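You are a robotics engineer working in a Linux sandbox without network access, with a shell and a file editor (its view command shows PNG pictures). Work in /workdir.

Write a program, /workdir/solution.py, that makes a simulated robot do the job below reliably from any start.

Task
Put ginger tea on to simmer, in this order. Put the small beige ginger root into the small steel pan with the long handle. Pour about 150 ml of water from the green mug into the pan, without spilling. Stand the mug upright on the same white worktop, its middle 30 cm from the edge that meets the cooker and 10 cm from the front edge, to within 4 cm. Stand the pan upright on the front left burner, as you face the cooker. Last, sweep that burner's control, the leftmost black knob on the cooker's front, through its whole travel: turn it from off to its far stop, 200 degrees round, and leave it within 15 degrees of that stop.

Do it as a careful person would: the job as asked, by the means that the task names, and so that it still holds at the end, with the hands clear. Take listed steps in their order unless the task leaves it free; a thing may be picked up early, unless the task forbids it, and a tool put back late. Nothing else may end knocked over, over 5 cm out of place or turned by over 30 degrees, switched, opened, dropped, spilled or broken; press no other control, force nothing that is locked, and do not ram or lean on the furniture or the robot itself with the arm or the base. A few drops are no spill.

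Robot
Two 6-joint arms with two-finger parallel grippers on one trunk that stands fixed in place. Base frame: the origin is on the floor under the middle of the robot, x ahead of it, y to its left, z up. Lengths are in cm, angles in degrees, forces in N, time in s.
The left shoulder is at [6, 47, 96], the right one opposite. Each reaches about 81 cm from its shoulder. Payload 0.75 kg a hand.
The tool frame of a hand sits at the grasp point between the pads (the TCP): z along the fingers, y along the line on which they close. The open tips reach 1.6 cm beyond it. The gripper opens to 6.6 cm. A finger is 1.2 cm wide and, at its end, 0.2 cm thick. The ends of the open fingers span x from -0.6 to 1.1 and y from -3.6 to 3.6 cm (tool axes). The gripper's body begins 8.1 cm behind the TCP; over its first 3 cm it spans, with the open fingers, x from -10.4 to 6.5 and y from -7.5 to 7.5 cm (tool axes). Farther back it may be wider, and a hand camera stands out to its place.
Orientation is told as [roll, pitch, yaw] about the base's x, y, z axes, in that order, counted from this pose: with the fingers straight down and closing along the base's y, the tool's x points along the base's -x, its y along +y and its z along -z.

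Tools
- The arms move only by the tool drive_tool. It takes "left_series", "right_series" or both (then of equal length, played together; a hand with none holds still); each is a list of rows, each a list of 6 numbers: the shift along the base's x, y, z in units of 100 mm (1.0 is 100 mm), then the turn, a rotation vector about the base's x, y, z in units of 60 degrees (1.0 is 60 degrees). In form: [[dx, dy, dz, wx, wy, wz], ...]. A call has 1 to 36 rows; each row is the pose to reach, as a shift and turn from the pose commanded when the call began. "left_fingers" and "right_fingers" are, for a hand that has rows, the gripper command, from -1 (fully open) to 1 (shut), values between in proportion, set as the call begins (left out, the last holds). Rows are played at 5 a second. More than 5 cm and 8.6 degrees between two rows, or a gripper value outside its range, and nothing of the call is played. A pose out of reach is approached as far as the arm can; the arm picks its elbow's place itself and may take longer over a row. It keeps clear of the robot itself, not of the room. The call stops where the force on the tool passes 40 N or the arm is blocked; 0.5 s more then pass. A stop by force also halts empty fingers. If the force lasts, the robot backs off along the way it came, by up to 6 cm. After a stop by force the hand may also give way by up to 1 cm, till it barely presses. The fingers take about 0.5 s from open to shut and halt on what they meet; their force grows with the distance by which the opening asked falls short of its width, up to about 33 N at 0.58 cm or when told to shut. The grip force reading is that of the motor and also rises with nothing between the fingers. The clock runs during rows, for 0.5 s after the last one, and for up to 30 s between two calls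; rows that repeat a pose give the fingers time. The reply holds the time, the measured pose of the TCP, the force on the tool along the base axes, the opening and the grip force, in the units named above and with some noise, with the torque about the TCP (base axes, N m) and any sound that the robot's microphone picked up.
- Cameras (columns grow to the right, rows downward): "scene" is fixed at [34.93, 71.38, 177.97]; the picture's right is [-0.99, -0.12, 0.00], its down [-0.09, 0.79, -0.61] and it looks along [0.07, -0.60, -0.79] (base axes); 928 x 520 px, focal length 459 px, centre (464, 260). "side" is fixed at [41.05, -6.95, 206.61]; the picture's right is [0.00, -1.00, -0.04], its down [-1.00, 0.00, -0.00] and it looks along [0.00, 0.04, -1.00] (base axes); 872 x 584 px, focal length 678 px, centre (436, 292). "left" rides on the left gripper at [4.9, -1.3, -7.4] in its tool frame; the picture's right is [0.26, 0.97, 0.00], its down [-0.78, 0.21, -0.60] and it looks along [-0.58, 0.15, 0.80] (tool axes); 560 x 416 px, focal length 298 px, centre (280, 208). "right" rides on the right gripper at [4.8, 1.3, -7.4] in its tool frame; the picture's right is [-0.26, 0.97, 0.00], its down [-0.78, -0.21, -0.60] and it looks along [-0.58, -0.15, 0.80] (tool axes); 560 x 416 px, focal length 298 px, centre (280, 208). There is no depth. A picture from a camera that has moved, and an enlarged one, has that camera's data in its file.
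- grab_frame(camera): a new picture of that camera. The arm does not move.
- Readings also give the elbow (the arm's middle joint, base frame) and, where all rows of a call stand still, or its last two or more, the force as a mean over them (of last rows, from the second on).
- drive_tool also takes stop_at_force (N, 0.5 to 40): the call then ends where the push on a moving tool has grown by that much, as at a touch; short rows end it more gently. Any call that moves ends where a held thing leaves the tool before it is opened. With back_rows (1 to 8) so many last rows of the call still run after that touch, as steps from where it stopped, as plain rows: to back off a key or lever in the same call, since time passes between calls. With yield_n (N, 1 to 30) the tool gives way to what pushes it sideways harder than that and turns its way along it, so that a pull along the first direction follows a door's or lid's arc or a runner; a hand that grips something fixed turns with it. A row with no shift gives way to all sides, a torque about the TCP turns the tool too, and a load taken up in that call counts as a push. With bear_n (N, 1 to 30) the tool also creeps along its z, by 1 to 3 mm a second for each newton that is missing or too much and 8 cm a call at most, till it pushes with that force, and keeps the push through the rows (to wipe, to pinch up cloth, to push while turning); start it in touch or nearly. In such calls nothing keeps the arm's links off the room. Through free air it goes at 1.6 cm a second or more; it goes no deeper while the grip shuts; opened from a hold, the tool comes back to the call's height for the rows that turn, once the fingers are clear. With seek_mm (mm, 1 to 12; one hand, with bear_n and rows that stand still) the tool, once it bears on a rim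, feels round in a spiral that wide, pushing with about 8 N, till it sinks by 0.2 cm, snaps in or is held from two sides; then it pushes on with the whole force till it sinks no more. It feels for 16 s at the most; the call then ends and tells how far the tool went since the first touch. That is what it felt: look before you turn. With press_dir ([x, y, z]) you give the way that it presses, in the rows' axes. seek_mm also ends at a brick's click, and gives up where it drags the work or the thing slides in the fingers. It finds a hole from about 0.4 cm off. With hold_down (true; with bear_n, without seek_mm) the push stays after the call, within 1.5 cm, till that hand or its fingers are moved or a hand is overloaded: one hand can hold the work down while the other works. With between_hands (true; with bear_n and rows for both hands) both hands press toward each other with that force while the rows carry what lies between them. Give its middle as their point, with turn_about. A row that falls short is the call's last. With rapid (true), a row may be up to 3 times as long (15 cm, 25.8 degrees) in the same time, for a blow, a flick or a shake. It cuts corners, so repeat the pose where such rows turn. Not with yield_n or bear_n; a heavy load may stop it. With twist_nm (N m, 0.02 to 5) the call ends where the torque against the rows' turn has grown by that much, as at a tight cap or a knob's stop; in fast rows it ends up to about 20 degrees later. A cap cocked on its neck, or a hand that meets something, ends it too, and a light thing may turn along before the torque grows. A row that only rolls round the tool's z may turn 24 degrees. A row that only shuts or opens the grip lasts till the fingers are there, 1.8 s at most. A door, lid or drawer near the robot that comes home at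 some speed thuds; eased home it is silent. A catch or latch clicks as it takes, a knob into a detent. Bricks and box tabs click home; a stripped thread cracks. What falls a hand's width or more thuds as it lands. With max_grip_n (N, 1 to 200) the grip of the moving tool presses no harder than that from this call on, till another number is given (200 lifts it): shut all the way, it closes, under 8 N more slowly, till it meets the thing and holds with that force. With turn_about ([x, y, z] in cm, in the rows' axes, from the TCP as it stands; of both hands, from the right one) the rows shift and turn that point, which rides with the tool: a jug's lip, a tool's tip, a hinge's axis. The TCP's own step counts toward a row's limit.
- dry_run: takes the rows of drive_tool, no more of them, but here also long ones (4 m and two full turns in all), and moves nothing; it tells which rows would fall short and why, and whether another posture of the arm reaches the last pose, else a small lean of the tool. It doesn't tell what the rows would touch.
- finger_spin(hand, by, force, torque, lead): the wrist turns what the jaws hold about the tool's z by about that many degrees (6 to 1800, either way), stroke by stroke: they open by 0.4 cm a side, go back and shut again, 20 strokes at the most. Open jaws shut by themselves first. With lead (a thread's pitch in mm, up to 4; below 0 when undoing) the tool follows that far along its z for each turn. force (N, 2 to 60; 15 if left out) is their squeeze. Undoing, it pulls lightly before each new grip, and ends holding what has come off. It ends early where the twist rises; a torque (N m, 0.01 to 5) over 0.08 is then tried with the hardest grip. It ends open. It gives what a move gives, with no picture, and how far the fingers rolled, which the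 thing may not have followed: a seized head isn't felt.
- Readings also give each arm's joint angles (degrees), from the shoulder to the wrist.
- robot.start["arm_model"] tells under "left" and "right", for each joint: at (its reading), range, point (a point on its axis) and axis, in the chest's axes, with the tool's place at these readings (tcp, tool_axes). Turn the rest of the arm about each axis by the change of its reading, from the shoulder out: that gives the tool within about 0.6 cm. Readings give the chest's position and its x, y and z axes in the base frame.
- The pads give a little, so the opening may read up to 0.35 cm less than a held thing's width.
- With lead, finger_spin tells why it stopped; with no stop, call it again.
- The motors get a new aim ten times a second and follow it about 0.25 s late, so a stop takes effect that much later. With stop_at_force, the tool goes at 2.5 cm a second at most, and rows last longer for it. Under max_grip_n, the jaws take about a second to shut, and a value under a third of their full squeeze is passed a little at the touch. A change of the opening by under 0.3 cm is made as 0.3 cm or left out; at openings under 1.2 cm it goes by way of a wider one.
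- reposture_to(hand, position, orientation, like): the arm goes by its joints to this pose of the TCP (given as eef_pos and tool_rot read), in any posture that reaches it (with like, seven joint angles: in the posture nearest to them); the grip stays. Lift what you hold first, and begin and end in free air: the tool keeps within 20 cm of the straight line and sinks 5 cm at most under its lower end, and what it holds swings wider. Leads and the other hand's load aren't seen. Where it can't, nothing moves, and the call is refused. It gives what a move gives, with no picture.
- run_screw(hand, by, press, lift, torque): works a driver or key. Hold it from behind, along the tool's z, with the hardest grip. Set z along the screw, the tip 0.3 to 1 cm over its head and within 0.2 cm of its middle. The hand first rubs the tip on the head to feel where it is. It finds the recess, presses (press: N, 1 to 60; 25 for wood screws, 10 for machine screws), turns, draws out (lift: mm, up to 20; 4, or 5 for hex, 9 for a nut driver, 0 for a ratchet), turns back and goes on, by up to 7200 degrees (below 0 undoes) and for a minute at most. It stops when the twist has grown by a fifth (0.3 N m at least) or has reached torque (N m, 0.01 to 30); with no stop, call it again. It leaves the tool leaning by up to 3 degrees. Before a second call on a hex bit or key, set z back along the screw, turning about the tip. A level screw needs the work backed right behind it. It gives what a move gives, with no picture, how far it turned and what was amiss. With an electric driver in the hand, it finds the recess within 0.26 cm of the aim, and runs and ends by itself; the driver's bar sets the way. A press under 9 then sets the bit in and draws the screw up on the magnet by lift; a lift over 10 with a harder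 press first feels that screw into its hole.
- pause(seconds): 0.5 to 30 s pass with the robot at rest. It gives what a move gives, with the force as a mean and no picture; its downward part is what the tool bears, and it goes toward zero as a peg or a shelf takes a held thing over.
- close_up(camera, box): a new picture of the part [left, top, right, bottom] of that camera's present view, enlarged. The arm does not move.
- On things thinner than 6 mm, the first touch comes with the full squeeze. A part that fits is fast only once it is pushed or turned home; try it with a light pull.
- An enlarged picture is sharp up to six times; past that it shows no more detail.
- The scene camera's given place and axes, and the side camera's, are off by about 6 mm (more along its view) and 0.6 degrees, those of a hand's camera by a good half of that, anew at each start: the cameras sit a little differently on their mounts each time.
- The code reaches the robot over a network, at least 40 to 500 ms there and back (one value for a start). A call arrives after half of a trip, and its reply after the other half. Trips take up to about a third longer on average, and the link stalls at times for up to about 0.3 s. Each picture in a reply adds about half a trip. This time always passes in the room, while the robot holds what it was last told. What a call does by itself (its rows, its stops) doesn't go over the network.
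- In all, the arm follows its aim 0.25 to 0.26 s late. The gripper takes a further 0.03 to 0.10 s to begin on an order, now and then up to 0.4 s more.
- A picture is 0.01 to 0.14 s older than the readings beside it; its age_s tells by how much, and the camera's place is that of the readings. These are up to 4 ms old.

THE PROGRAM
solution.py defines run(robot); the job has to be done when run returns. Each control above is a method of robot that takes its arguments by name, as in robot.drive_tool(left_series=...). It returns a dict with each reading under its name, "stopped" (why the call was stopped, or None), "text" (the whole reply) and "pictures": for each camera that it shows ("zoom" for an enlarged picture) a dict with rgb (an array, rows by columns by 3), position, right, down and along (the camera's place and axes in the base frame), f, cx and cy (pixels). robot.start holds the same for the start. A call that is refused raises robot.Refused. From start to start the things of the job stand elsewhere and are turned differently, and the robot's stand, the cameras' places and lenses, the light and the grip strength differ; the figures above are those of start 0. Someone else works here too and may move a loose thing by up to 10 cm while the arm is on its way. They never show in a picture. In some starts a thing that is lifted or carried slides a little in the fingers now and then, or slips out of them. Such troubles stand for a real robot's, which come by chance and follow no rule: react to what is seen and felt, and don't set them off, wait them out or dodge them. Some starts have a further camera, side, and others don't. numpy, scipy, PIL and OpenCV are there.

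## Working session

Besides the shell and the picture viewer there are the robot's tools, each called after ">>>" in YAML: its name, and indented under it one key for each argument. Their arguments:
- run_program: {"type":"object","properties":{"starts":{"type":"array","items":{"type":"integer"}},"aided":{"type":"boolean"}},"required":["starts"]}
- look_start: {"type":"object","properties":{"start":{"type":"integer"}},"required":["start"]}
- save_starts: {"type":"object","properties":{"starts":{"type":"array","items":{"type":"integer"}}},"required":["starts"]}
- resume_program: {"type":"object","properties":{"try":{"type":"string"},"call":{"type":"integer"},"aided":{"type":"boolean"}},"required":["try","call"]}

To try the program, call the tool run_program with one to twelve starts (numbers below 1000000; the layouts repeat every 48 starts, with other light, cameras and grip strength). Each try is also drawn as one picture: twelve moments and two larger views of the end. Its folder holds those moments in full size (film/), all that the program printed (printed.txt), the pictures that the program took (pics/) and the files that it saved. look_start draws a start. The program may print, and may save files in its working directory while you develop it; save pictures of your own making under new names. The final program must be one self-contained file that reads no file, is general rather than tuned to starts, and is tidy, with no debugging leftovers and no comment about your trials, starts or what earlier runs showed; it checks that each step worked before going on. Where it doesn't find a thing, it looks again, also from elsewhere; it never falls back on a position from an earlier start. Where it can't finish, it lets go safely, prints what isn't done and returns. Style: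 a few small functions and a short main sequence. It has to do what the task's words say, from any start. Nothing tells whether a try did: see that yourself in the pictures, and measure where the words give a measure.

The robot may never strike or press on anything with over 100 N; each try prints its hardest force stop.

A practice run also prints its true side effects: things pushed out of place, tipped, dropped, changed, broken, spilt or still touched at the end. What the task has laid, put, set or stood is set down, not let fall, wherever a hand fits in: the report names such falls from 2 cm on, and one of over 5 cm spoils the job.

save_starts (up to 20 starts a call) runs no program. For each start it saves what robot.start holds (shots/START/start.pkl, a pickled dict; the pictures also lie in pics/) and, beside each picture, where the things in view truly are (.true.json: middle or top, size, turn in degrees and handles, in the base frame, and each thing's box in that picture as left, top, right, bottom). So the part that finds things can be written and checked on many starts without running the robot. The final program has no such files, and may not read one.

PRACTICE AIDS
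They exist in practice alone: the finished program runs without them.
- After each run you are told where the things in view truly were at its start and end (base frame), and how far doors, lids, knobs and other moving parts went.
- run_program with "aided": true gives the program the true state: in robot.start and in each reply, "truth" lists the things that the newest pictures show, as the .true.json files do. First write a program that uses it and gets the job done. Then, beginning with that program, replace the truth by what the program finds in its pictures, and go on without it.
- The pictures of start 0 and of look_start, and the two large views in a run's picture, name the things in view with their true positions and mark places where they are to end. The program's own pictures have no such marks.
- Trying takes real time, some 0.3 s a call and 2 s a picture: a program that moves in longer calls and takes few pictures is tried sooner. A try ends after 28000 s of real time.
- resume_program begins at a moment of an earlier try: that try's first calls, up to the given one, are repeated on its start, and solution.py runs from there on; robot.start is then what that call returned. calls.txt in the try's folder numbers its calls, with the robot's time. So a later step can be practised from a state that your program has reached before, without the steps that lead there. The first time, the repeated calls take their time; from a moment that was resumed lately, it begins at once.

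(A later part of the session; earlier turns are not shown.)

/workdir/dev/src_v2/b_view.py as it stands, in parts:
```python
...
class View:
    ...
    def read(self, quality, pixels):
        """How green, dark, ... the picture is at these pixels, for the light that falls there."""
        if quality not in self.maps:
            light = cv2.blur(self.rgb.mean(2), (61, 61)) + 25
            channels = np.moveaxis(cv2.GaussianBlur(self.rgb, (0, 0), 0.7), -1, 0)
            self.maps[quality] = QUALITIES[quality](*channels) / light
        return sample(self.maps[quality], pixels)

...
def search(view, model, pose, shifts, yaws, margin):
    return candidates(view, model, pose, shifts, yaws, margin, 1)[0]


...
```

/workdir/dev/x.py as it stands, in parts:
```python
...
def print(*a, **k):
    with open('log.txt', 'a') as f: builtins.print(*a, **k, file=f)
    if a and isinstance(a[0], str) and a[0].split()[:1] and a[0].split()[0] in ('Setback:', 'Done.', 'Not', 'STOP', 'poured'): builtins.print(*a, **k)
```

```bash
cd /workdir && cat > dev/t44.py <<'EOF'
import glob,re,sys
import numpy as np
rows=[]
for f in sorted(glob.glob('runs/08[258]*/log.txt')+glob.glob('runs/080*/log.txt')+glob.glob('runs/09*/log.txt')):
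    L=open(f).read().split('\n')
    w=[(i,float(l.split()[-1]),float(l.split()[-3])) for i,l in enumerate(L) if l.startswith('water')]
    a=[(i,l) for i,l in enumerate(L) if 'aimed' in l]
    if not a: continue
    i,l=a[0]
    aimed=float(l.split()[-1])
    t=[float(re.search(r'tilt ([\d.]+)',x).group(1)) for x in L[:i+1] if 'watch' in x]
    before=[v for j,v,p in w if j<i][-3:]
    after=[(v,p) for j,v,p in w if j>i][:3]
    print(f.split('/')[1], 'before',int(np.median(before)), 'aimed',aimed,'seen',t[-1],'after',after, [x[:12] for x in L if x.startswith('poured')])
EOF
python3 dev/t44.py | sort -k5 -n; grep -n "MUG_" src/c_models.py | head
```

```text
085_start9609 before 219 aimed 67.8 seen 65.0 after [(84.0, 0.17), (81.0, 0.15), (105.0, 0.14)] ['poured 137.1']
085_start9608 before 217 aimed 68.1 seen 68.8 after [(80.0, 0.15), (77.0, 0.12), (71.0, 0.15)] ['poured 141.9']
080_start150 before 216 aimed 68.4 seen 66.5 after [(72.0, 0.22), (64.0, 0.18), (79.0, 0.17)] ['poured 143.3']
080_start2 before 215 aimed 68.6 seen 66.5 after [(64.0, 0.2), (61.0, 0.19), (67.0, 0.22)] ['poured 150.0']
088_start14402 before 215 aimed 68.6 seen 65.5 after [(83.0, 0.14), (81.0, 0.19), (79.0, 0.17)] ['poured 134.6']
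088_start14406 before 214 aimed 68.8 seen 69.4 after [(55.0, 0.2), (58.0, 0.14), (67.0, 0.15)] ['poured 155.8']
085_start9625 before 212 aimed 69.1 seen 69.5 after [(64.0, 0.15), (69.0, 0.13), (74.0, 0.16)] ['poured 142.3']
085_start9642 before 212 aimed 69.1 seen 70.4 after [(63.0, 0.22), (61.0, 0.21), (40.0, 0.12)] ['poured 151.0']
088_start14423 before 211 aimed 69.3 seen 70.5 after [(61.0, 0.24), (100.0, 0.19), (64.0, 0.18)] ['poured 146.2']
088_start14400 before 210 aimed 69.4 seen 68.2 after [(47.0, 0.13), (64.0, 0.14), (57.0, 0.19)] ['poured 152.9']
082_start4826 before 209 aimed 69.6 seen 66.6 after [(53.0, 0.31), (51.0, 0.25), (59.0, 0.24)] ['poured 155.8']
088_start14417 before 208 aimed 69.7 seen 68.9 after [(73.0, 0.25), (67.0, 0.24), (62.0, 0.23)] ['poured 146.2']
080_start6 before 207 aimed 69.9 seen 70.7 after [(62.0, 0.18), (59.0, 0.21), (76.0, 0.15)] ['poured 145.2']
082_start4816 before 207 aimed 69.9 seen 67.9 after [(45.0, 0.25), (46.0, 0.24), (41.0, 0.14)] ['poured 161.6']
082_start4819 before 207 aimed 69.9 seen 67.1 after [(63.0, 0.27), (56.0, 0.26), (61.0, 0.23)] ['poured 146.2']
085_start9629 before 206 aimed 70.1 seen 71.8 after [(40.0, 0.22), (57.0, 0.16), (42.0, 0.13)] ['poured 163.5']
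085_start9644 before 204 aimed 70.4 seen 70.7 after [(28.0, 0.22), (45.0, 0.11), (40.0, 0.19)] ['poured 163.5']
085_start9646 before 204 aimed 70.4 seen 71.3 after [(82.0, 0.19), (59.0, 0.2), (54.0, 0.22)] ['poured 145.2']
088_start14422 before 204 aimed 70.4 seen 71.8 after [(54.0, 0.12), (52.0, 0.2), (65.0, 0.19)] ['poured 150.0']
080_start0 before 203 aimed 70.6 seen 70.4 after [(49.0, 0.15), (40.0, 0.17), (34.0, 0.14)] ['poured 162.5']
085_start9630 before 201 aimed 70.9 seen 69.6 after [(58.0, 0.15), (68.0, 0.12), (60.0, 0.14)] ['poured 142.3']
082_start4805 before 200 aimed 71.0 seen 71.8 after [(51.0, 0.29), (50.0, 0.25), (42.0, 0.18)] ['poured 150.0']
082_start4821 before 200 aimed 71.0 seen 72.9 after [(54.0, 0.25), (96.0, 0.21), (69.0, 0.25)] ['poured 146.2']
082_start4834 before 200 aimed 71.0 seen 72.2 after [(48.0, 0.29), (50.0, 0.27), (41.0, 0.24)] ['poured 152.0']
080_start144 before 199 aimed 71.2 seen 71.9 after [(51.0, 0.14), (63.0, 0.13), (55.0, 0.18)] ['poured 144.3']
080_start166 before 199 aimed 71.2 seen 72.0 after [(58.0, 0.16), (49.0, 0.12), (45.0, 0.16)] ['poured 150.0']
082_start4814 before 199 aimed 71.2 seen 69.8 after [(37.0, 0.24), (39.0, 0.17), (51.0, 0.1)] ['poured 161.1']
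085_start9641 before 199 aimed 71.2 seen 73.0 after [(22.0, 0.3), (3.0, 0.16), (158.0, 0.07)] ['poured 177.0']
088_start14403 before 199 aimed 71.2 seen 73.6 after [(30.0, 0.29), (295.0, 0.07), (178.0, 0.07)] ['poured 169.3']
088_start14429 before 199 aimed 71.2 seen 73.9 after [(43.0, 0.27), (33.0, 0.27), (9.0, 0.11)] ['poured 166.4']
088_start14441 before 199 aimed 71.2 seen 74.4 after [(126.0, 0.26), (30.0, 0.23), (69.0, 0.11)] ['poured 169.3']
082_start4828 before 198 aimed 71.4 seen 67.2 after [(60.0, 0.24), (44.0, 0.2), (47.0, 0.15)] ['poured 151.0']
085_start9636 before 198 aimed 71.4 seen 67.5 after [(62.0, 0.14), (61.0, 0.13), (33.0, 0.14)] ['poured 137.5']
082_start4833 before 197 aimed 71.5 seen 73.6 after [(47.0, 0.29), (18.0, 0.28), (34.0, 0.15)] ['poured 163.5']
088_start14401 before 197 aimed 71.5 seen 72.0 after [(56.0, 0.25), (46.0, 0.23), (40.0, 0.22)] ['poured 151.0']
088_start14427 before 197 aimed 71.5 seen 70.8 after [(53.0, 0.24), (35.0, 0.26), (25.0, 0.24)] ['poured 162.5']
082_start4832 before 196 aimed 71.7 seen 66.6 after [(54.0, 0.26), (63.0, 0.23), (53.0, 0.16)] ['poured 142.3']
082_start4815 before 195 aimed 71.9 seen 69.2 after [(27.0, 0.34), (25.0, 0.27), (57.0, 0.23)] ['poured 168.3']
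085_start9624 before 195 aimed 71.9 seen 69.8 after [(49.0, 0.3), (31.0, 0.22), (51.0, 0.19)] ['poured 146.2']
085_start9637 before 195 aimed 71.9 seen 72.8 after [(57.0, 0.26), (61.0, 0.26), (59.0, 0.2)] ['poured 136.6']
088_start14421 before 195 aimed 71.9 seen 75.5 after [(30.0, 0.25), (11.0, 0.2), (-2.0, 0.12)] ['poured 184.7']
082_start4807 before 194 aimed 72.0 seen 72.3 after [(31.0, 0.22), (55.0, 0.21), (38.0, 0.1)] ['poured 160.1']
4:MUG_EAR = resample([(4.3, 0, 7.7), (5.3, 0, 8.05), (6.3, 0, 7.75), (6.95, 0, 6.8), (7.15, 0, 5.5),
24:    half = np.degrees(np.arccos(MUG_RADIUS / max(norm(eye[:2]), MUG_RADIUS + 0.1)))
25:    heights = np.linspace(1, MUG_HEIGHT - 0.5, 14)[:, None] * Z
26:    edges = [curve_edge(MUG_RADIUS * heading(a) + heights, -heading(a), eye, "green")
35:    if eye[2] > MUG_HEIGHT + 1.5:
36:        edges.append(curve_edge(3.75 * around + MUG_HEIGHT * Z, around, eye, "green"))
38:        edges.append(curve_edge(3.85 * front + (MUG_HEIGHT - 0.05) * Z, -Z, eye, "green"))
43:    return [e._replace(seen=~before_cylinder(e.points, eye, MUG_RADIUS + 0.2, MUG_HEIGHT))
44:            for e in bar_edges(MUG_EAR, 0.75, 0.45, eye, "green")]
133:MUG_CLOUD = np.vstack([tube(MUG_RADIUS, 0, MUG_HEIGHT), *(MUG_EAR + [0.5, y, 0] for y in (-0.8, 0.8))])
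```

```bash
cd /workdir && grep -n "def true_tilt" -A12 src/*.py dev/*.py | head -30; for f in runs/080*/log.txt runs/075*/log.txt runs/067*/log.txt runs/07[679]*/log.txt; do echo $f; grep -h "watch\|aimed" $f | sed 's/.*watch/watch/' | cut -c1-150 | sed -n '3,7p'; done
```

```text
dev/x.py:45:def true_tilt(h, thing):
dev/x.py-46-    if 'truth' not in h.readings: return ''
dev/x.py-47-    zoom(h, 'scene', h.place+4*h.axes[:, 2], 17); t = truth(h, {'pan': 'milk pan', 'ginger': 'ginger root'}.get(thing.name, thing.name))
dev/x.py-48-    return t and ('true', t['tilt'], t['foot_top_z'][0])
dev/x.py-49-def true_edge(h, course):
dev/x.py-50-    t = truth(h, 'mug'); p = truth(h, 'milk pan')
dev/x.py-51-    if not (t and p): return None
dev/x.py-52-    a = turn(-heading(course)*t['tilt']) @ turn(Z*(course+180))
dev/x.py-53-    return turn(-Z*course) @ (np.array(t['centre'])-a@[1.9, MUG_RADIUS, 4.75]-true_pan(h)[:3])
dev/x.py-54-
dev/x.py-55-def true_error(h, mug, pan):
dev/x.py-56-    t = truth(h, 'mug'); p = truth(h, 'milk pan')
dev/x.py-57-    if not (t and p): return None
runs/080_start0/log.txt
watch 0.59 tilt 35.7 slid [-0.  3.  5.] pan [0.  0.1 0.1] ('true', 37, 98.2) err [ 0.  -0.1 -0.1] edge [ 0.5 -3.2  7.6]
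watch 0.79 tilt 52.5 slid [0. 3. 4.] pan [-0.1 -0.1  0.2] ('true', 53, 97.8) err [ 0.  -0.1 -0.1] edge [ 1.1 -4.2  7.4]
watch 0.55 tilt 70.4 slid [0. 3. 5.] pan [-0.2 -0.   0.3] ('true', 72, 97.8) err [ 0.1  0.1 -0.3] edge [ 1.2 -4.7  7.3]
aimed 70.6
watch 0.67 tilt 35.3 slid [0. 3. 3.] pan [-0.1  0.  -0.5] ('true', 35, 100.9) err [ 0.  -0.  -0.4] edge [ 1.6 -3.1  9.8]
runs/080_start144/log.txt
watch 0.67 tilt 38.8 slid [ 1.  3. -0.] pan [-0.1 -0.  -0.2] ('true', 37, 98.4) err [-0.1 -0.1  0.1] edge [ 0.6 -3.6  7.8]
watch 0.72 tilt 51.9 slid [1. 4. 1.] pan [ 0.  -0.   0.5] ('true', 52, 97.9) err [-0.1 -0.   0.2] edge [ 0.8 -3.9  7.7]
watch 0.52 tilt 71.9 slid [1. 3. 1.] pan [-0.1 -0.   0.3] ('true', 71, 97.5) err [-0.1  0.   0.1] edge [ 0.9 -5.1  7.5]
aimed 71.2
watch 0.68 tilt 35.2 slid [ 1.  3. -0.] pan [-0.2 -0.1 -0.4] ('true', 33, 101.0) err [-0.1  0.  -0.1] edge [ 1.3 -2.9  9.9]
runs/080_start150/log.txt
watch 0.51 tilt 33.8 slid [ 1.  2. -2.] pan [0.1 0.  0. ] ('true', 33, 98.4) err [-0.2 -0.2  0.4] edge [ 0.4 -3.3  8. ]
watch 0.69 tilt 51.5 slid [ 1.  2. -3.] pan [-0.1 -0.   0.4] ('true', 50, 97.6) err [-0.2  0.   0.3] edge [ 0.9 -4.3  7.3]
watch 0.7 tilt 66.5 slid [ 1.  2. -2.] pan [0.1 0.2 0.4] ('true', 67, 97.6) err [-0.2  0.1 -0. ] edge [ 1.  -4.7  7.3]
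aimed 68.4
watch 0.54 tilt 34.6 slid [ 1.  1. -2.] pan [-0.2 -0.1 -0.4] ('true', 34, 100.0) err [-0.1 -0.   0. ] edge [ 1.2 -2.8  9.1]
runs/080_start166/log.txt
watch 0.68 tilt 37.4 slid [ 5. 12. -4.] pan [ 0.   0.  -0.1] ('true', 37, 99.1) err [-0.1  0.  -0.2] edge [-0.8 -3.4  7.8]
watch 0.79 tilt 52.3 slid [ 5. 13. -3.] pan [-0.  -0.1  0.4] ('true', 53, 97.8) err [-0.   0.  -0.3] edge [-0.2 -4.3  7. ]
watch 0.48 tilt 72.0 slid [ 5. 11. -4.] pan [-0.  -0.   0.4] ('true', 72, 98.6) err [-0.   0.  -0.1] edge [-0.2 -5.   8.3]
aimed 71.2
watch 0.62 tilt 37.1 slid [ 5. 11. -5.] pan [-0.2 -0.  -0.6] ('true', 35, 101.9) err [-0.   0.  -0.5] edge [ 0.3 -3.3 10.1]
runs/080_start2/log.txt
watch 0.54 tilt 34.1 slid [ 1.  1. -2.] pan [0. 0. 0.] ('true', 35, 98.7) err [-0.3 -0.2 -0.2] edge [ 0.5 -3.3  7.9]
watch 0.69 tilt 51.1 slid [ 1.  1. -2.] pan [-0.1 -0.1  0.3] ('true', 52, 98.1) err [-0.3  0.  -0.2] edge [ 1.  -4.1  7.5]
watch 0.52 tilt 66.5 slid [1. 2. 0.] pan [0.1 0.1 0.5] ('true', 69, 98.0) err [-0.3  0.2 -0.5] edge [ 0.9 -4.5  7.2]
aimed 68.6
watch 0.63 tilt 35.4 slid [ 0.  0. -1.] pan [-0.1 -0.1 -0.5] ('true', 36, 100.5) err [-0.2 -0.  -0.5] edge [ 1.3 -3.2  9.2]
runs/080_start6/log.txt
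watch 0.54 tilt 36.3 slid [-0. -0.  0.] pan [0. 0. 0.] ('true', 36, 98.0) err [ 0.3 -0.3  0.3] edge [ 0.9 -3.4  7.8]
watch 0.71 tilt 52.9 slid [0. 0. 0.] pan [-0.1 -0.1  0.4] ('true', 52, 97.5) err [ 0.2 -0.1  0.4] edge [ 1.2 -4.   7.6]
watch 0.55 tilt 70.7 slid [ 0. -1. -1.] pan [-0.   0.   0.2] ('true', 69, 97.2) err [ 0.2 -0.1  0.3] edge [ 1.2 -5.1  7.5]
aimed 69.9
watch 0.56 tilt 32.3 slid [-0. -1.  1.] pan [-0.2 -0.1 -0.6] ('true', 32, 100.9) err [ 0.2 -0.2  0.1] edge [ 1.6 -2.2 10.3]
runs/075_start144/log.txt
watch 0.65 tilt 38.4 slid [0. 4. 5.] pan [-0. -0. -0.] ('true', 39, 98.8) err [-0.3 -0.  -0.4] edge [ 0.5 -3.5  7.8]
watch 0.75 tilt 52.2 slid [0. 5. 6.] pan [-0.   0.1  0.3] ('true', 54, 98.3) err [-0.3 -0.  -0.5] edge [ 0.8 -3.9  7.4]
watch 0.52 tilt 71.6 slid [0. 5. 6.] pan [-0.1  0.   0.2] ('true', 73, 98.5) err [-0.3  0.2 -0.5] edge [ 1.2 -5.   7.7]
aimed 71.4
watch 0.44 tilt 23.1 slid [0. 5. 6.] pan [-0.  -0.  -0.4] ('true', 25, 96.9) err [-0.3 -0.2 -0.2] edge [ 0.3 -2.4  5.5]
runs/075_start145/log.txt
watch 0.6 tilt 35.5 slid [ 3.  7. -2.] pan [-0.   0.1 -0.1] ('true', 36, 98.6) err [ 0.2 -0.1  0.1] edge [-0.4 -3.1  7.9]
watch 0.73 tilt 52.7 slid [ 3.  7. -2.] pan [-0.4 -0.5  0.4] ('true', 53, 97.5) err [ 0.2  0.1 -0.1] edge [-0.1 -4.   7. ]
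watch 0.54 tilt 70.2 slid [ 2.  6. -2.] pan [-0.2 -0.3  0.4] ('true', 70, 97.3) err [ 0.2 -0.   0. ] edge [ 0.2 -4.8  7.2]
aimed 69.7
watch 0.61 tilt 25.1 slid [ 5. 12. -5.] pan [ 0.6  1.2 -0.6] ('true', 25, 100.8) err [ 0.4 -0.2 -0.1] edge [-0.4 -4.8  9.5]
runs/075_start146/log.txt
watch 0.56 tilt 36.9 slid [ 1. -0. -4.] pan [0. 0. 0.] ('true', 38, 98.8) err [-0.3 -0.1 -0.1] edge [ 0.6 -3.6  8. ]
watch 0.7 tilt 52.9 slid [ 1.  0. -4.] pan [-0.   0.   0.3] ('true', 53, 98.3) err [-0.3 -0.  -0.2] edge [ 0.8 -4.2  7.7]
watch 0.52 tilt 70.2 slid [ 1. -1. -4.] pan [0.1 0.1 0.2] ('true', 70, 97.9) err [-0.2 -0.1 -0.2] edge [ 1.1 -5.1  7.5]
aimed 70.2
watch 0.46 tilt 19.8 slid [ 0. -1. -2.] pan [-0.  -0.1 -0.7] ('true', 21, 99.9) err [-0.3 -0.1 -0.4] edge [ 0.1 -2.7  8.4]
runs/075_start147/log.txt
watch 0.66 tilt 37.8 slid [2. 8. 2.] pan [-0.   0.1 -0. ] ('true', 38, 98.6) err [-0.1  0.  -0.1] edge [-0.3 -3.6  7.6]
watch 0.66 tilt 52.2 slid [2. 9. 4.] pan [-0.1 -0.1  0.5] ('true', 55, 97.8) err [-0.   0.3 -0.3] edge [ 0.3 -3.8  7.1]
watch 0.42 tilt 73.1 slid [2. 8. 2.] pan [-0.  -0.1  0.1] ('true', 74, 97.8) err [-0.1  0.2 -0.3] edge [ 0.6 -5.3  7.3]
aimed 71.5
watch 0.52 tilt 22.1 slid [2. 9. 2.] pan [ 0.2  0.3 -0.9] ('true', 23, 101.7) err [-0.1 -0.1 -0.2] edge [-1.  -3.6 10.2]
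runs/075_start150/log.txt
watch 0.55 tilt 34.3 slid [ 1.  1. -2.] pan [0.1 0.  0. ] ('true', 34, 98.7) err [-0.   0.   0.2] edge [ 0.5 -3.4  8.2]
watch 0.69 tilt 51.7 slid [ 1.  1. -4.] pan [-0.1 -0.1  0.4] ('true', 50, 97.6) err [-0.1  0.2  0. ] edge [ 0.8 -4.2  7.1]
watch 0.64 tilt 66.5 slid [ 1.  2. -1.] pan [0.1 0.1 0.5] ('true', 68, 97.5) err [-0.2  0.3 -0.3] edge [ 0.9 -4.6  6.9]
aimed 68.8
watch 0.52 tilt 22.0 slid [ 1.  1. -2.] pan [ 0.  -0.  -0.7] ('true', 21, 99.8) err [-0.  -0.   0.2] edge [-0.  -3.1  8.9]
runs/075_start169/log.txt
watch 0.57 tilt 36.3 slid [ 2.  5. -0.] pan [-0.   0.   0.1] ('true', 37, 98.4) err [-0.2 -0.1 -0.1] edge [ 0.  -3.3  7.6]
watch 0.75 tilt 54.0 slid [ 2.  5. -0.] pan [-0.1 -0.2  0.3] ('true', 55, 97.5) err [-0.2 -0.  -0.2] edge [ 0.5 -4.2  7. ]
watch 0.52 tilt 70.8 slid [2. 5. 0.] pan [-0.1 -0.1  0.5] ('true', 72, 98.0) err [-0.1  0.2 -0.4] edge [ 0.8 -4.7  7.5]
aimed 71.4
watch 0.45 tilt 21.7 slid [2. 5. 0.] pan [ 0.3  0.4 -0.7] ('true', 22, 100.5) err [-0.1 -0.2 -0. ] edge [-0.6 -3.4  9.2]
runs/067_start144/log.txt
watch 0.64 tilt 36.9 slid [-1. -0.  5.] pan [-0.   0.1  0.1] ('true', 38, 98.6) err [-0.2 -0.  -0.3] edge [ 0.7 -3.4  7.7]
watch 0.73 tilt 53.0 slid [-1.  1.  5.] pan [ 0.1 -0.   0.3] ('true', 54, 98.5) err [-0.2  0.  -0.2] edge [ 1.  -4.2  7.8]
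watch 0.59 tilt 66.8 slid [-1.  0.  4.] pan [0.1 0.1 0.1] ('true', 66, 98.0) err [-0.2  0.  -0. ] edge [ 1.1 -5.1  7.7]
watch 0.55 tilt 70.8 slid [-1.  0.  5.] pan [0.1 0.1 0. ] ('true', 71, 97.8) err [-0.3 -0.1 -0.2] edge [ 1.1 -4.9  7.3]
aimed 70.9
runs/067_start145/log.txt
watch 0.7 tilt 46.2 slid [ 2.  0. -6.] pan [-0.1  0.  -0.1] ('true', 46, 97.9) err [-0.2 -0.1 -0. ] edge [ 0.4 -3.9  7.3]
watch 0.72 tilt 55.7 slid [ 1.  0. -5.] pan [-0.1 -0.1  0.4] ('true', 56, 97.9) err [-0.1  0.  -0. ] edge [ 0.9 -4.1  7.6]
watch 0.62 tilt 63.3 slid [ 1.  0. -4.] pan [-0.1 -0.   0.4] ('true', 64, 97.7) err [-0.1 -0.  -0.2] edge [ 0.9 -4.4  7.3]
watch 0.48 tilt 71.3 slid [ 1. -1. -5.] pan [-0.1 -0.1 -0.1] ('true', 71, 97.9) err [-0.1 -0.1 -0.1] edge [ 0.9 -5.3  7.7]
aimed 69.2
runs/067_start147/log.txt
watch 0.63 tilt 37.4 slid [1. 5. 2.] pan [-0.   0.1  0. ] ('true', 38, 98.5) err [-0.4 -0.1 -0.2] edge [ 0.7 -3.5  7.6]
watch 0.66 tilt 51.4 slid [1. 5. 4.] pan [-0.1 -0.1  0.7] ('true', 54, 98.4) err [-0.3  0.3 -0.3] edge [ 1.  -3.8  7.6]
watch 0.4 tilt 67.4 slid [1. 4. 3.] pan [-0.  -0.1  0.2] ('true', 68, 98.2) err [-0.3  0.3 -0.5] edge [ 1.  -5.   7.5]
watch 0.44 tilt 71.9 slid [1. 4. 2.] pan [ 0.1  0.2 -0.2] ('true', 72, 98.1) err [-0.3  0.1 -0.2] edge [ 0.9 -5.3  7.7]
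aimed 70.7
runs/067_start166/log.txt
watch 0.69 tilt 38.6 slid [ 3.  5. -3.] pan [-0.4 -0.3  0.1] ('true', 39, 98.5) err [ 0.  -0.  -0.3] edge [ 0.9 -3.   7.7]
watch 0.71 tilt 52.1 slid [ 3.  6. -2.] pan [-0.   0.   0.5] ('true', 54, 98.3) err [-0.1  0.1 -0.2] edge [ 1.1 -3.9  7.7]
watch 0.5 tilt 67.3 slid [ 2.  5. -3.] pan [-0.1 -0.   0.1] ('true', 68, 97.7) err [ 0.  -0.  -0.3] edge [ 1.1 -5.1  7.3]
watch 0.52 tilt 70.3 slid [ 2.  5. -3.] pan [0.  0.  0.1] ('true', 71, 97.8) err [-0.1  0.  -0.3] edge [ 1.  -4.9  7.3]
aimed 70.7
runs/076_start144/log.txt
watch 0.57 tilt 36.5 slid [1. 5. 4.] pan [0.1 0.1 0.1] ('true', 37, 98.3) err [-0.2 -0.1 -0.1] edge [ 0.3 -3.5  7.5]
watch 0.75 tilt 53.1 slid [1. 5. 4.] pan [-0.1 -0.1  0.3] ('true', 54, 98.0) err [-0.2  0.  -0. ] edge [ 0.9 -3.9  7.5]
watch 0.51 tilt 71.3 slid [1. 4. 3.] pan [-0.   0.   0.2] ('true', 71, 98.0) err [-0.2 -0.  -0.1] edge [ 1.  -5.1  7.7]
aimed 71.0
watch 0.65 tilt 33.8 slid [1. 5. 4.] pan [-0.   0.  -0.4] ('true', 34, 99.2) err [-0.1 -0.  -0.4] edge [ 1.6 -2.7  7.8]
runs/076_start145/log.txt
watch 0.56 tilt 35.5 slid [ 2.  5. -0.] pan [-0.   0.1 -0.1] ('true', 36, 98.4) err [-0.1 -0.2 -0. ] edge [ 0.  -3.3  7.7]
watch 0.7 tilt 52.8 slid [ 2.  5. -0.] pan [-0.3 -0.4  0.4] ('true', 53, 97.8) err [ 0.  -0.1  0. ] edge [ 0.6 -4.1  7.5]
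watch 0.51 tilt 69.7 slid [ 1.  4. -0.] pan [-0.1 -0.2  0.4] ('true', 69, 97.6) err [ 0.  -0.1  0.1] edge [ 0.5 -4.8  7.6]
aimed 69.7
watch 0.56 tilt 34.2 slid [ 2.  5. -0.] pan [ 0.3  0.6 -0.5] ('true', 34, 101.9) err [ 0.  -0.2 -0.2] edge [ 0.9 -3.5 10.9]
runs/076_start150/log.txt
watch 0.54 tilt 34.0 slid [1. 2. 1.] pan [0.1 0.1 0. ] ('true', 36, 99.3) err [-0.4 -0.1 -0.4] edge [ 0.6 -3.4  8.2]
watch 0.7 tilt 51.2 slid [ 1.  3. -0.] pan [-0.   0.   0.2] ('true', 52, 98.4) err [-0.4  0.  -0.5] edge [ 0.9 -4.3  7.3]
watch 0.52 tilt 68.4 slid [ 1.  2. -1.] pan [0.1 0.1 0.1] ('true', 69, 98.5) err [-0.4  0.  -0.5] edge [ 1.  -5.1  7.5]
aimed 68.4
watch 0.57 tilt 33.1 slid [0. 2. 1.] pan [-0.2 -0.2 -0.3] ('true', 35, 101.3) err [-0.5 -0.  -0.8] edge [ 1.2 -2.4  9.6]
runs/076_start166/log.txt
watch 0.69 tilt 36.9 slid [ 5. 12. -5.] pan [ 0.  -0.1 -0.2] ('true', 37, 99.1) err [-0.1 -0.1 -0.6] edge [-1.  -3.2  7.7]
watch 0.67 tilt 51.6 slid [ 5. 13. -4.] pan [-0.1 -0.1  0.4] ('true', 54, 98.2) err [-0.1 -0.1 -0.5] edge [-0.3 -4.2  7.2]
watch 0.51 tilt 71.4 slid [ 5. 12. -4.] pan [-0.1 -0.1  0.4] ('true', 73, 98.7) err [-0.   0.1 -0.3] edge [-0.2 -4.8  8.2]
aimed 70.7
watch 0.67 tilt 36.4 slid [ 5. 11. -5.] pan [-0.1  0.  -0.5] ('true', 36, 102.1) err [-0.  -0.1 -0.9] edge [-0.  -3.3 10.1]
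runs/076_start2/log.txt
watch 0.54 tilt 32.9 slid [ 1.  1. -3.] pan [0.1 0.1 0.1] ('true', 34, 99.3) err [-0.3  0.1 -0.3] edge [ 0.3 -3.2  8.2]
watch 0.7 tilt 50.2 slid [ 1.  1. -4.] pan [-0.  -0.   0.2] ('true', 51, 98.3) err [-0.2  0.1 -0.4] edge [ 0.8 -4.2  7.4]
watch 0.7 tilt 64.9 slid [ 1.  2. -1.] pan [0.  0.1 0.5] ('true', 69, 98.1) err [-0.3  0.4 -0.6] edge [ 0.8 -4.4  7. ]
aimed 67.8
watch 0.63 tilt 36.0 slid [ 1.  0. -3.] pan [-0.1 -0.1 -0.4] ('true', 37, 100.6) err [-0.4  0.1 -0.7] edge [ 1.1 -3.2  9. ]
runs/076_start23/log.txt
watch 0.67 tilt 36.5 slid [ 2.  3. -5.] pan [-0.2  0.  -0.1] ('true', 37, 98.7) err [-0.4  0.1 -0.3] edge [-0.2 -3.2  7.5]
watch 0.64 tilt 50.4 slid [ 2.  3. -2.] pan [-0.2 -0.5  0.4] ('true', 53, 98.2) err [-0.4  0.3 -0.4] edge [ 0.2 -3.5  7.3]
watch 0.45 tilt 67.6 slid [ 2.  5. -0.] pan [-0.2 -0.7  0.5] ('true', 70, 98.2) err [-0.4  0.7 -0.6] edge [ 0.1 -3.8  7.2]
aimed 70.2
watch 0.65 tilt 37.9 slid [ 3.  6. -4.] pan [ 0.3  0.6 -0.5] ('true', 38, 102.2) err [-0.5  0.1 -0.5] edge [ 0.4 -4.4 10.6]
```

```bash
cd /workdir && cat src/g_ginger.py; cat runs/088_start14401/log.txt | sed -n '40,80p' | cut -c1-220
```

```text
# ---------------------------------------------------------------- the ginger

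def ginger_grip(ginger, axes):
    """The tool's place with the fingertips beside the root, a little past its middle, just short of the worktop."""
    tips = ginger[:3] + 1.4 * heading(bearing(-axes[:, 0])) + (0.45 + 2.3 * abs(axes[2, 1]) - 0.6 * axes[2, 0]) * Z
    return tips - 1.6 * axes[:, 2] * [0.5, 0.5, 1]


def ginger_approach(side, ginger, obstacles):
    """Tool axes that come at the root steeply and lengthwise, as far as reach and its neighbours allow."""
    toward = bearing(ginger[:3] - SHOULDERS[side])
    along = toward + (ginger[3] - toward + 90) % 180 - 90
    cloud = hand_cloud(4.8)
    options = []
    for askew, dip, bank in product(range(-24, 25, 8), range(45, 95, 7), (-12, 0, 12)):
        axes = turn(heading(along + askew) * bank) @ aim(along + askew, dip)
        way = [ginger_grip(ginger, axes) - back * axes[:, 2] for back in (0, 4, 8)]
        if in_reach(side, way[0], axes):
            room = min(clearance(place + cloud @ axes.T, obstacles) for place in way)
            options.append((room - (askew / 30) ** 2 - abs(bank) / 40 - abs(dip - 78) / 80, axes))
    if not options:
        raise Setback("the ginger is out of reach")
    return max(options, key=lambda option: option[0])[1]


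def take_ginger(kitchen):
    hand = kitchen.left
    ginger, _ = kitchen.look_down(hand, GINGER, Z, 12, 80)
    axes = ginger_approach(hand.side, ginger, kitchen.obstacles(MUG, PAN))
    hand.move(ginger_grip(ginger, axes) - 10 * axes[:, 2], axes)
    hand.move(ginger_grip(ginger, axes) - 4 * axes[:, 2], axes, within=0.4)
    view = hand.look()
    ginger = search(view, ginger_model, ginger, grid((2, 2, 0), 0.3), [0], 0.4)
    ginger, score = fit([view], ginger_model, ginger, [2, 2, 1, 10, 0, 0], 0.6)
    print('near', ginger[:4], round(score, 2), turn_of(hand.skew))  #dbg
    if score < 0.35:
        raise Setback("the ginger isn't before the fingers")
    place = ginger_grip(ginger, axes)
    hand.move(place + 1.5 * Z, axes, speed=5, within=0.35, left_fingers=-0.45)
    hand.move(place, axes, speed=3, within=0.5)
    print('at ginger', hand.place - place, hand.reading('wrist_force'), axes[2])  #dbg
    hand.fingers(3.4)
    hand.touch(-Z, 3, 3)
    print('touched', hand.place - place, hand.reading('wrist_force'))  #dbg
    hand.grasp(GINGER, ginger, 20)
    print('gripped', hand.place - place, hand.opening)  #dbg
    if hand.opening > 3.3:
        hand.let_go(5 * Z)
        raise Setback("the fingers have caught more than the ginger")
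    del kitchen.poses["ginger"]
    hand.move(hand.place - 6 * axes[:, 2], speed=6)


def release_pose(hand, pan):
    """The tool's lowest pose over the pan's middle: the hand's camera stays above the rim, the root above the floor."""
    course = bearing(pan[:3] - SHOULDERS[hand.side])
    root = hand.hold[0] + GINGER_CLOUD @ hand.hold[1].T

    def lowest(dip):
        axes = aim(course, dip)
        return pan[:3] + max(PAN_HEIGHT + 0.2 - CAMERA_PLACE @ axes[2], 0.3 - (root @ axes[2]).min()) * Z, axes
    return first_in_reach(hand.side, map(lowest, range(68, 30, -1)))


def ginger_in_pan(kitchen):
    """Whether a patch much yellower than the steel shows in the pan's opening."""
    pan, view = kitchen.look_down(kitchen.left, BOWL, 3 * Z, 21, 70)
    opening = np.zeros_like(view.hidden)
    cv2.fillConvexPoly(opening, view.project(placed(tube(6.3, PAN_HEIGHT, PAN_HEIGHT), pan)).astype(np.int32), 1)
    red, _, blue = cv2.GaussianBlur(view.rgb, (0, 0), 1)[(opening > 0) & (view.hidden == 0)].T
    yellow = (red - blue) / (red + 10)
    print('ginger area', (yellow > np.median(yellow) + 0.28).sum() / view.scale(pan[:3]) ** 2)  #dbg
    return (yellow > np.median(yellow) + 0.28).sum() > 3 * view.scale(pan[:3]) ** 2


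def put_ginger(kitchen):
    hand = kitchen.left
    if "ginger" not in kitchen.poses:
        if ginger_in_pan(kitchen):
            return
        kitchen.locate(GINGER)
    take_ginger(kitchen)
    pan, _ = kitchen.look_down(hand, BOWL, 4 * Z, 19, 70, aside=0.75)
    place, axes = release_pose(hand, pan)
    hand.move(np.r_[place[:2], pan[2] + 14], axes, within=0.6)
    hand.move(place + 2.5 * Z, axes, speed=6, within=0.4)
    hand.move(place, axes, speed=3)
    print('release', place - pan[:3], hand.place - place, 'dip', round(angle_between(Z, axes[:, 2]) - 90))  #dbg
    hand.let_go(12 * Z)
    if not ginger_in_pan(kitchen):
        raise Setback("the ginger doesn't show in the pan")
water [ 42.08  19.95  91.48 156.74] 0.43 depth 7.45 0.25 ml 56
inspect mug [ 42.33  19.97  91.48 157.07] 0.42 [ 2.63  0.32 -1.15]
water [ 42.28  19.99  91.69 157.03] 0.37 depth 7.7 0.23 ml 46
inspect mug [ 42.33  19.91  91.61 156.77] 0.45 [ 2.79  0.1  -1.36]
water [ 42.29  19.93  91.69 156.77] 0.37 depth 7.85 0.22 ml 40
poured 151.05170177541436
burner [ 14.75 -18.     0.2 ] [0.8] [ 2.9  -4.53 -0.93]
inspect pan [  56.52    7.38   91.09 -128.1 ] 0.48 [ 3.01 -2.93 -4.07]
near t 212.6 r [ 41.37 -11.96 101.73] [ 66.2   5.1 -37.5] F [-0.  2.  6.] w 6.61 0.1 q [ 39.   1.   0. 121. 118.  16. -30.] 
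handle [0.75 0.34 1.35] 0.36 [ 2.91 -1.44 -5.06]
at handle [ 0.06  0.02 -0.14] [-10.2  -9.    2.7]
grip t 222.9 r [ 48.47  -4.6  100.21] [ 66.5   5.7 -38.9] F [-1. -3.  3.] w 2.3 33.3 q [ 41.  19.   0.  99. 111.  12. -20.] 

lifted t 227.9 r [ 46.24  -7.41 112.48] [ 74.9   5.6 -37.7] F [12. 11. -9.] w 2.16 33.1 q [ 40.   5.   0. 100.  88.  14.   5.] 

over [ 0.15 -0.04  1.8 ] [-4.5  3.6  6.1]
further [ 0.22 -0.16  0.58] [-2.1 -8.  15.9]
down 
off burner [-0.18  1.46  0.55] 0.65
knob [ 3.5  -2.35  0.02] 0.97 angle 1.2 0.88 None
knob [ 0.02  0.12 -0.03] 0.99 angle 1.4 0.77 None
at [-2.42 -0.1   0.53] [-5.4 -6.6  6.1]
turned 42 3.53 [-3.18 -0.08  0.13] [-23.  -16.7  14.4]
knob [ 0.09 -0.01  0.46] 0.93 angle 36.8 0.83 None
at [-1.77  0.41  1.16] [-7.  -7.8  1.8]
STOP stopped in row 9 (right hand): the force on the tool passed its limit at 40
turned 42 5.91 [-2.56 -0.14  1.03] [-1.8 -2.5  0.8]
knob [-0.08 -0.01 -0.3 ] 0.89 angle 58.7 0.86 None
at [-2.15  0.11  0.62] [-6.1 -8.5  4.4]
turned 42 5.63 [-3.07  0.19  0.04] [-21.4 -12.9   5. ]
knob [-0.05 -0.02 -0.  ] 0.9 angle 83.8 0.82 None
at [-2.2   0.11  1.03] [-6.6 -6.9  2.7]
turned 42 4.03 [-3.22  0.1   1.2 ] [-27.4 -17.7  18.5]
knob [ 0.02  0.04 -0.05] 0.96 angle 138.2 0.66 None
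at [-2.2   0.17  0.82] [-5.2 -6.   4.5]
turned 42 3.81 [-3.22  0.07  0.65] [-27.9 -19.9  18.1]
STOP stopped in row 1 (right hand): the force on the tool passed its limit at 40
knob [ 0.01 -0.03 -0.02] 0.98 angle 179.2 0.55 None
at [-2.24 -0.18  0.56] [-6.3 -7.2  2.9]
turned 33 3.7 [-3.03  0.07  0.34] [-24.  -14.4  14.3]
knob [-0.03  0.03 -0.05] 0.98 angle 198.7 0.73 None
```

```bash
cd /workdir && cat src/d_arm.py
```

```text
# ---------------------------------------------------------------- the arms

class Setback(Exception):
    """A step has gone wrong and has to be begun again."""


def postures(side, place, axes):
    """Both sets of joint angles (wrist bent either way) that reach a pose; none if it is too far."""
    mirror = -1 if side == "left" else 1
    span = span_of(side, place, axes)
    reach = norm(span)
    if not 9 < reach < UPPER_ARM + FOREARM - 0.3:
        return []
    lift, fold = (np.degrees(np.arccos((a * a + reach * reach - b * b) / (2 * a * reach)))
                  for a, b in ((UPPER_ARM, FOREARM), (FOREARM, UPPER_ARM)))
    waist, lean = bearing(span), angle_between(Z, span)
    at_wrist = (turn(Z * waist) @ turn(Y * (lean + fold))).T @ axes
    bend = angle_between(Z, at_wrist[:, 2])
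    first = bearing(at_wrist[:, 2])
    last = bearing((turn(Z * first) @ turn(Y * bend)).T @ at_wrist[:, 0])
    return [np.array([mirror * waist, lean - lift - ELBOW_OFFSET, 0, lift + fold + ELBOW_OFFSET,
                      mirror * wrap(first + flip), sign * bend, mirror * wrap(last + flip)])
            for flip, sign in ((0, 1), (180, -1))]


def leeway(joints):
    """Degrees that the joint nearest to its stop has left."""
    return np.delete(np.minimum(joints - JOINT_RANGE[:, 0], JOINT_RANGE[:, 1] - joints), 2).min()


def wrist_ease(joints):
    return np.minimum(joints - JOINT_RANGE[:, 0], JOINT_RANGE[:, 1] - joints)[4:].min()


def span_of(side, place, axes):
    """From the shoulder to the wrist."""
    return place - HAND_LENGTH * axes[:, 2] - SHOULDERS[side]


def in_reach(side, place, axes):
    return (norm(span_of(side, place, axes)) < FULL_STRETCH - 0.2
            and any(leeway(joints) > 5 for joints in postures(side, place, axes)))


def drawn_in(side, place, axes):
    """The place itself or, if it is too far, the nearest one on its level that the arm stretches to."""
    span = span_of(side, place, axes)
    excess = norm(span[:2]) - np.sqrt(max(FULL_STRETCH ** 2 - span[2] ** 2, 0))
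    return place - max(excess, 0) * heading(bearing(span))


def first_in_reach(side, poses):
    for pose in poses:
        if in_reach(side, *pose):
            return pose
    raise Setback(f"the {side} arm can't reach")


def between(start, end, step, swing):
    """Poses from one to another, the last included, at most `step` and `swing` apart."""
    rotation = turn_of(end[1] @ start[1].T)
    count = int(np.ceil(max(norm(end[0] - start[0]) / step, norm(rotation) / swing, 1)))
    return [(start[0] + share * (end[0] - start[0]), turn(share * rotation) @ start[1])
            for share in np.arange(1, count + 1) / count]


class Hand:
    """An arm with its gripper and camera. `skew` is what the tool is truly turned beyond its reading."""

    def __init__(self, robot, side, readings):
        self.robot, self.side, self.readings = robot, side, readings
        self.skew = np.eye(3)
        self.load = self.hold = self.taken_at = None

    def call(self, control, **arguments):
        reply = getattr(self.robot, control)(**arguments)
        self.readings.update(reply)
        return reply

    def reading(self, name):
        return np.array(self.readings[f"{self.side}_{name}"], float)

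    @property
    def place(self):
        return self.reading("eef_pos")

    @property
    def read_axes(self):
        return Rotation.from_euler("xyz", self.reading("tool_rot"), degrees=True).as_matrix() @ FINGERS_DOWN

    @property
    def axes(self):
        return self.read_axes @ self.skew

    @property
    def opening(self):
        return float(self.reading("grip_width"))

    @property
    def span(self):
        return span_of(self.side, self.place, self.axes)

    def note_hold(self, pose):
        """Remembers how the thing at this pose sits in the hand."""
        self.hold = self.axes.T @ (pose[:3] - self.place), self.axes.T @ axes_of(pose)

    def held_pose(self, slip=np.eye(3)):
        return pose_of(self.place + self.axes @ slip @ self.hold[0], self.axes @ slip @ self.hold[1])

    @property
    def held_tilt(self):
        return norm(self.held_pose()[4:])

    def bringing(self, place, axes):
        """The tool's pose that has the held thing at this place, with these axes."""
        tool = axes @ self.hold[1].T
        return place - tool @ self.hold[0], tool

    def about_wrist(self, axes, waist=0):
        """The tool's pose with these axes that leaves shoulder and elbow as they are, the waist turned by so much."""
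        return SHOULDERS[self.side] + turn(waist * Z) @ self.span + HAND_LENGTH * axes[:, 2], axes

    def play(self, poses, **options):
        """Plays poses as rows, from where the tool is. Tells whether they all ran."""
        place, axes = self.place, self.axes
        for first in range(0, len(poses), 36):
            part = poses[first:first + 36]
            rows = [np.r_[(p - place) / 10, turn_of(a @ axes.T) / 60].tolist() for p, a in part]
            if self.call("drive_tool", **{f"{self.side}_series": rows}, **options)["stopped"]:
                print('STOP', self.readings['stopped'][:75])  #dbg
                self.check_load()
                return False
            if norm(turn_of(part[-1][1] @ self.axes.T)) > 6: print('SHORT', self.reading('joint angles').round())  #dbg
            place, axes = part[-1]
        self.check_load()
        return True

    def move(self, place, axes=None, speed=12.0, within=4.0, **options):
        """Goes straight to a pose and makes up for sag till it is `within` so many cm of it."""
        axes = self.axes if axes is None else axes
        goal = drawn_in(self.side, place, axes), axes
        stops = 0
        for _ in range(5):
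            poses = between((self.place, self.axes), goal, speed / 5, min(0.6 * speed, 8))
            stopped = not self.play(poses + poses[-1:], **options)
            miss = max(norm(goal[0] - self.place), norm(turn_of(goal[1] @ self.axes.T)) / 4)
            if miss < within or stopped and "stop_at_force" in options:
                return
            stops += stopped
            if stops > (3 if self.load else 1):
                raise Setback(f"the {self.side} arm is blocked")
            if stopped and self.load and norm(self.span) > 42 and self.place[2] > self.taken_at[0][2] + 2:
                self.fold()

    def creep(self, place, axes):
        """Goes straight in short steps, so that the joints' friction can't take the tool far off the line."""
        for pose in between((self.place, axes), (place, axes), 1.1, 8):
            self.move(*pose, speed=4, within=0.6)

    def fold(self):
        """Draws a loaded arm in, first raising the shoulder and then bending the elbow.

        Were both done at once with the arm stretched, the joints' friction would read as a collision.
        """
        span, axes = self.span, self.axes
        high, eased = (self.place - span + turn(angle * unit(np.cross(span, Z))) @ span * 1.005 for angle in (15, 10))
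        corners = [(place, axes) for place in (self.place, high, eased, np.r_[eased[:2], self.place[2] + 1])]
        self.play([pose for start, end in zip(corners, corners[1:]) for pose in between(start, end, 1.4, 8)])
        print('folded', norm(span).round(1), norm(self.span).round(1), self.place, self.reading('wrist_force'))  #dbg

    def swing_to(self, place, axes):
        """Goes through free air by the joints, into the posture that is farthest from their stops."""
        place = drawn_in(self.side, place, axes @ self.skew.T)
        like = max(postures(self.side, place, axes @ self.skew.T), key=wrist_ease)
        orientation = Rotation.from_matrix(axes @ self.skew.T @ FINGERS_DOWN).as_euler("xyz", degrees=True)
        return not self.call("reposture_to", hand=self.side, position=place.tolist(), orientation=orientation.tolist(),
                             like=like.tolist())["stopped"]

    def travel(self, place, axes):
        """Rises clear of the things on the worktop, crosses over, and comes down to a pose."""
        if self.place[2] < CLEAR_Z - 1:
            self.move(np.r_[self.place[:2], CLEAR_Z])
        self.swing_to(np.r_[place[:2], max(place[2], CLEAR_Z)], axes)
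        self.move(place, axes, within=0.6)

    def park(self):
        place = SHOULDERS[self.side] + [22, 0, 20]
        if norm(self.place - place) > 4:
            self.travel(place, FINGERS_DOWN)

    def hover(self, target, distance, dip, aside=0.12):
        """Has the camera look at a place past the fingers, as steeply as the arm can, up to `dip`."""
        course = bearing(target - SHOULDERS[self.side])
        ahead = distance * np.array([-0.11, aside if self.side == "left" else -aside, 1])
        self.travel(*first_in_reach(self.side, [(target - aim(course, d) @ ahead, aim(course, d))
                                                for d in range(dip, 25, -3)]))

    def overlook(self, target, distance):
        """Has the camera, rolled above the fingers, look down between them at a place beyond the arm's reach."""
        course = bearing(target - SHOULDERS[self.side])

        def pose(dip):
            sight = aim(course, dip)[:, 2]
            axes = turn(130 * sight) @ aim(course, dip + 22)
            return target - distance * sight - axes @ CAMERA_PLACE, axes
        self.travel(*first_in_reach(self.side, map(pose, range(48, 10, -3))))

    def touch(self, direction, force, rows):
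        """Goes on until the tool bears lightly on something."""
        self.play([(self.place, self.axes)] * rows, bear_n=force, press_dir=direction.tolist())

    def fingers(self, opening, rows=3, **options):
        command = float(np.clip(1 - opening / 3.3, -1, 1))
        self.play([(self.place, self.axes)] * rows, **{f"{self.side}_fingers": command}, **options)
        return self.opening

    def check_load(self):
        if self.load and self.opening < self.load.least_width:
            name, self.load = self.load.name, None
            raise Setback(f"the {name} isn't between the fingers")

    def grasp(self, thing, pose, force):
        """Shuts the fingers on the thing that stands at this pose."""
        self.fingers(0, rows=8, max_grip_n=force)
        self.note_hold(pose)
        self.load, self.taken_at = thing, (self.place, self.axes)
        self.check_load()

    def set_down(self, place, axes):
        """Carries the load over a pose of the tool and lowers it till it stands."""
        self.move(np.r_[place[:2], max(self.place[2], place[2] + 6)], axes, speed=8, within=1.5)
        self.move(place + 6 * Z, axes, speed=6, within=0.5)
        self.move(place + 1.5 * Z, axes, speed=2.5, within=0.6, stop_at_force=35)
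        print('over', self.place - place, self.reading('wrist_force'))  #dbg
        self.move(place - 0.3 * Z, axes, speed=2, stop_at_force=35)
        print('further', self.place - place, self.reading('wrist_force'))  #dbg

    def withdraw(self):
        """Puts a load back where it was taken, draws the open fingers back, and parks."""
        if self.load:
            place, axes = self.taken_at
            self.move(np.r_[self.place[:2], max(self.place[2] + 3, place[2] + 7)], axes, speed=6)
            self.set_down(place, axes)
        if self.place[2] < CLEAR_Z:
            self.let_go(-8 * self.axes[:, 2])
        elif self.opening < 6:
            self.fingers(6.6)
        self.park()

    def let_go(self, away):
        """Opens as far as the load needs, draws back, and opens fully."""
        load, self.load = self.load, None
        self.fingers(max(load.free_width if load else 2.3, self.opening + 0.5), rows=4)
        self.move(self.place + away, speed=6)
        self.fingers(6.6)

    def close_up(self, view, place, radius):
        """An enlarged picture of what lies round a place in the view just taken."""
        zoomed = View(self.call("close_up", camera=self.side, box=view.box(place, radius))["pictures"]["zoom"])
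        zoomed.hide_fingers(self.place, self.read_axes, self.opening)
        zoomed.rotate(self.axes @ self.read_axes.T, self.place)
        return zoomed

    def look(self, level=True):
        """A picture of the hand's camera, set square by the room's edges."""
        view = View(self.call("grab_frame", camera=self.side)["pictures"][self.side])
        view.hide_fingers(self.place, self.read_axes, self.opening)
        if level:
            self.skew = self.read_axes.T @ squaring_turn(view, 3.0) @ self.read_axes
        view.rotate(self.axes @ self.read_axes.T, self.place)
        return view

    def hide_load(self, view):
        if self.load:
            view.hide(placed(1.08 * self.load.cloud, self.held_pose()))
        return view
```

```bash
cd /workdir && for f in runs/088*/log.txt; do echo $f $(grep -c "^turned" $f) strokes $(grep "^turned" $f | awk '{printf "%s ", $3}'); grep "^grip t\|^lifted t" $f | sed 's/.*\] w/w/' | cut -c1-14 | tr '\n' ' '; grep "off burner" $f | tr '\n' ' '; grep "^release" $f; done
```

```text
runs/088_start14400/log.txt 7 strokes 3.53 4.93 3.95 3.67 3.47 3.28 3.44
w 2.27 33.7 q  w 2.13 32.8 q  off burner [-0.3   0.74  0.44] 0.65 release [0.   0.   6.71] [ 0.09 -0.03  0.54] dip 36
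runs/088_start14401/log.txt 7 strokes 3.53 5.91 5.63 4.03 3.81 3.7 3.64
w 2.3 33.3 q [ w 2.16 33.1 q  off burner [-0.18  1.46  0.55] 0.65 release [0.   0.   2.38] [0.12 0.09 0.34] dip 66
runs/088_start14402/log.txt 6 strokes 3.77 3.81 4.01 3.77 3.71 3.43
w 2.35 33.1 q  w 2.24 33.0 q  off burner [0.34 0.41 1.03] 0.62 release [0.   0.   5.18] [ 0.04 -0.2   0.21] dip 46
runs/088_start14403/log.txt 8 strokes 4.91 3.94 3.92 3.85 4.86 5.89 4.88 3.53
w 2.29 30.2 q  w 2.29 29.7 q  off burner [ 0.2  -0.06  0.32] 0.58 release [0.   0.   2.61] [-0.08  0.01 -0.27] dip 68
runs/088_start14406/log.txt 7 strokes 3.92 3.83 3.73 3.96 3.85 5.89 5.92
w 2.3 28.8 q [ w 2.29 29.0 q  off burner [-0.08 -0.3   0.73] 0.61 release [0.   0.   5.03] [ 0.07 -0.21  0.46] dip 47
runs/088_start14417/log.txt 7 strokes 3.77 3.92 3.96 3.89 3.89 3.89 3.92
w 2.52 23.9 q  w 2.29 23.7 q  off burner [-0.37  1.91  1.03] 0.6 release [0.   0.   2.84] [0.09 0.02 0.45] dip 68
runs/088_start14421/log.txt 6 strokes 5.93 3.94 6.0 3.84 5.95 5.9
w 2.4 29.1 q [ w 2.21 28.4 q  off burner [ 0.08 -0.72  0.33] 0.59 release [0.   0.   2.84] [ 0.01 -0.03 -0.05] dip 68
runs/088_start14422/log.txt 6 strokes 3.89 3.81 4.06 3.81 3.84 3.81
w 2.3 32.5 q [ w 2.27 33.5 q  off burner [0.13 0.94 1.08] 0.62 release [0.  0.  6.1] [-0.08 -0.23  0.61] dip 40
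runs/088_start14423/log.txt 7 strokes 5.97 5.97 5.94 5.94 5.94 5.94 5.91
w 2.25 32.9 q  w 2.19 33.5 q  off burner [-0.36 -0.34  0.11] 0.62 release [0.   0.   2.92] [0.06 0.   0.18] dip 68
runs/088_start14427/log.txt 8 strokes 3.78 5.96 6.0 5.96 3.78 3.48 5.92 5.92
w 2.3 33.2 q [ w 2.16 32.9 q  off burner [ 1.57 -1.64  0.18] 0.55 release [0.  0.  2.8] [ 0.14 -0.06  0.65] dip 64
runs/088_start14429/log.txt 6 strokes 5.94 5.91 5.87 5.91 5.91 4.92
w 2.24 32.7 q  w 2.21 33.1 q  off burner [ 0.21 -0.43  0.37] 0.58 release [0.   0.   2.57] [ 0.11 -0.1   0.11] dip 68
runs/088_start14441/log.txt 6 strokes 4.83 5.93 4.94 5.97 5.85 5.97
w 2.2 32.6 q [ w 2.13 33.2 q  off burner [ 1.4  -1.65  0.47] 0.55 release [0.   0.   2.77] [-0.1  -0.04 -0.07] dip 68
```

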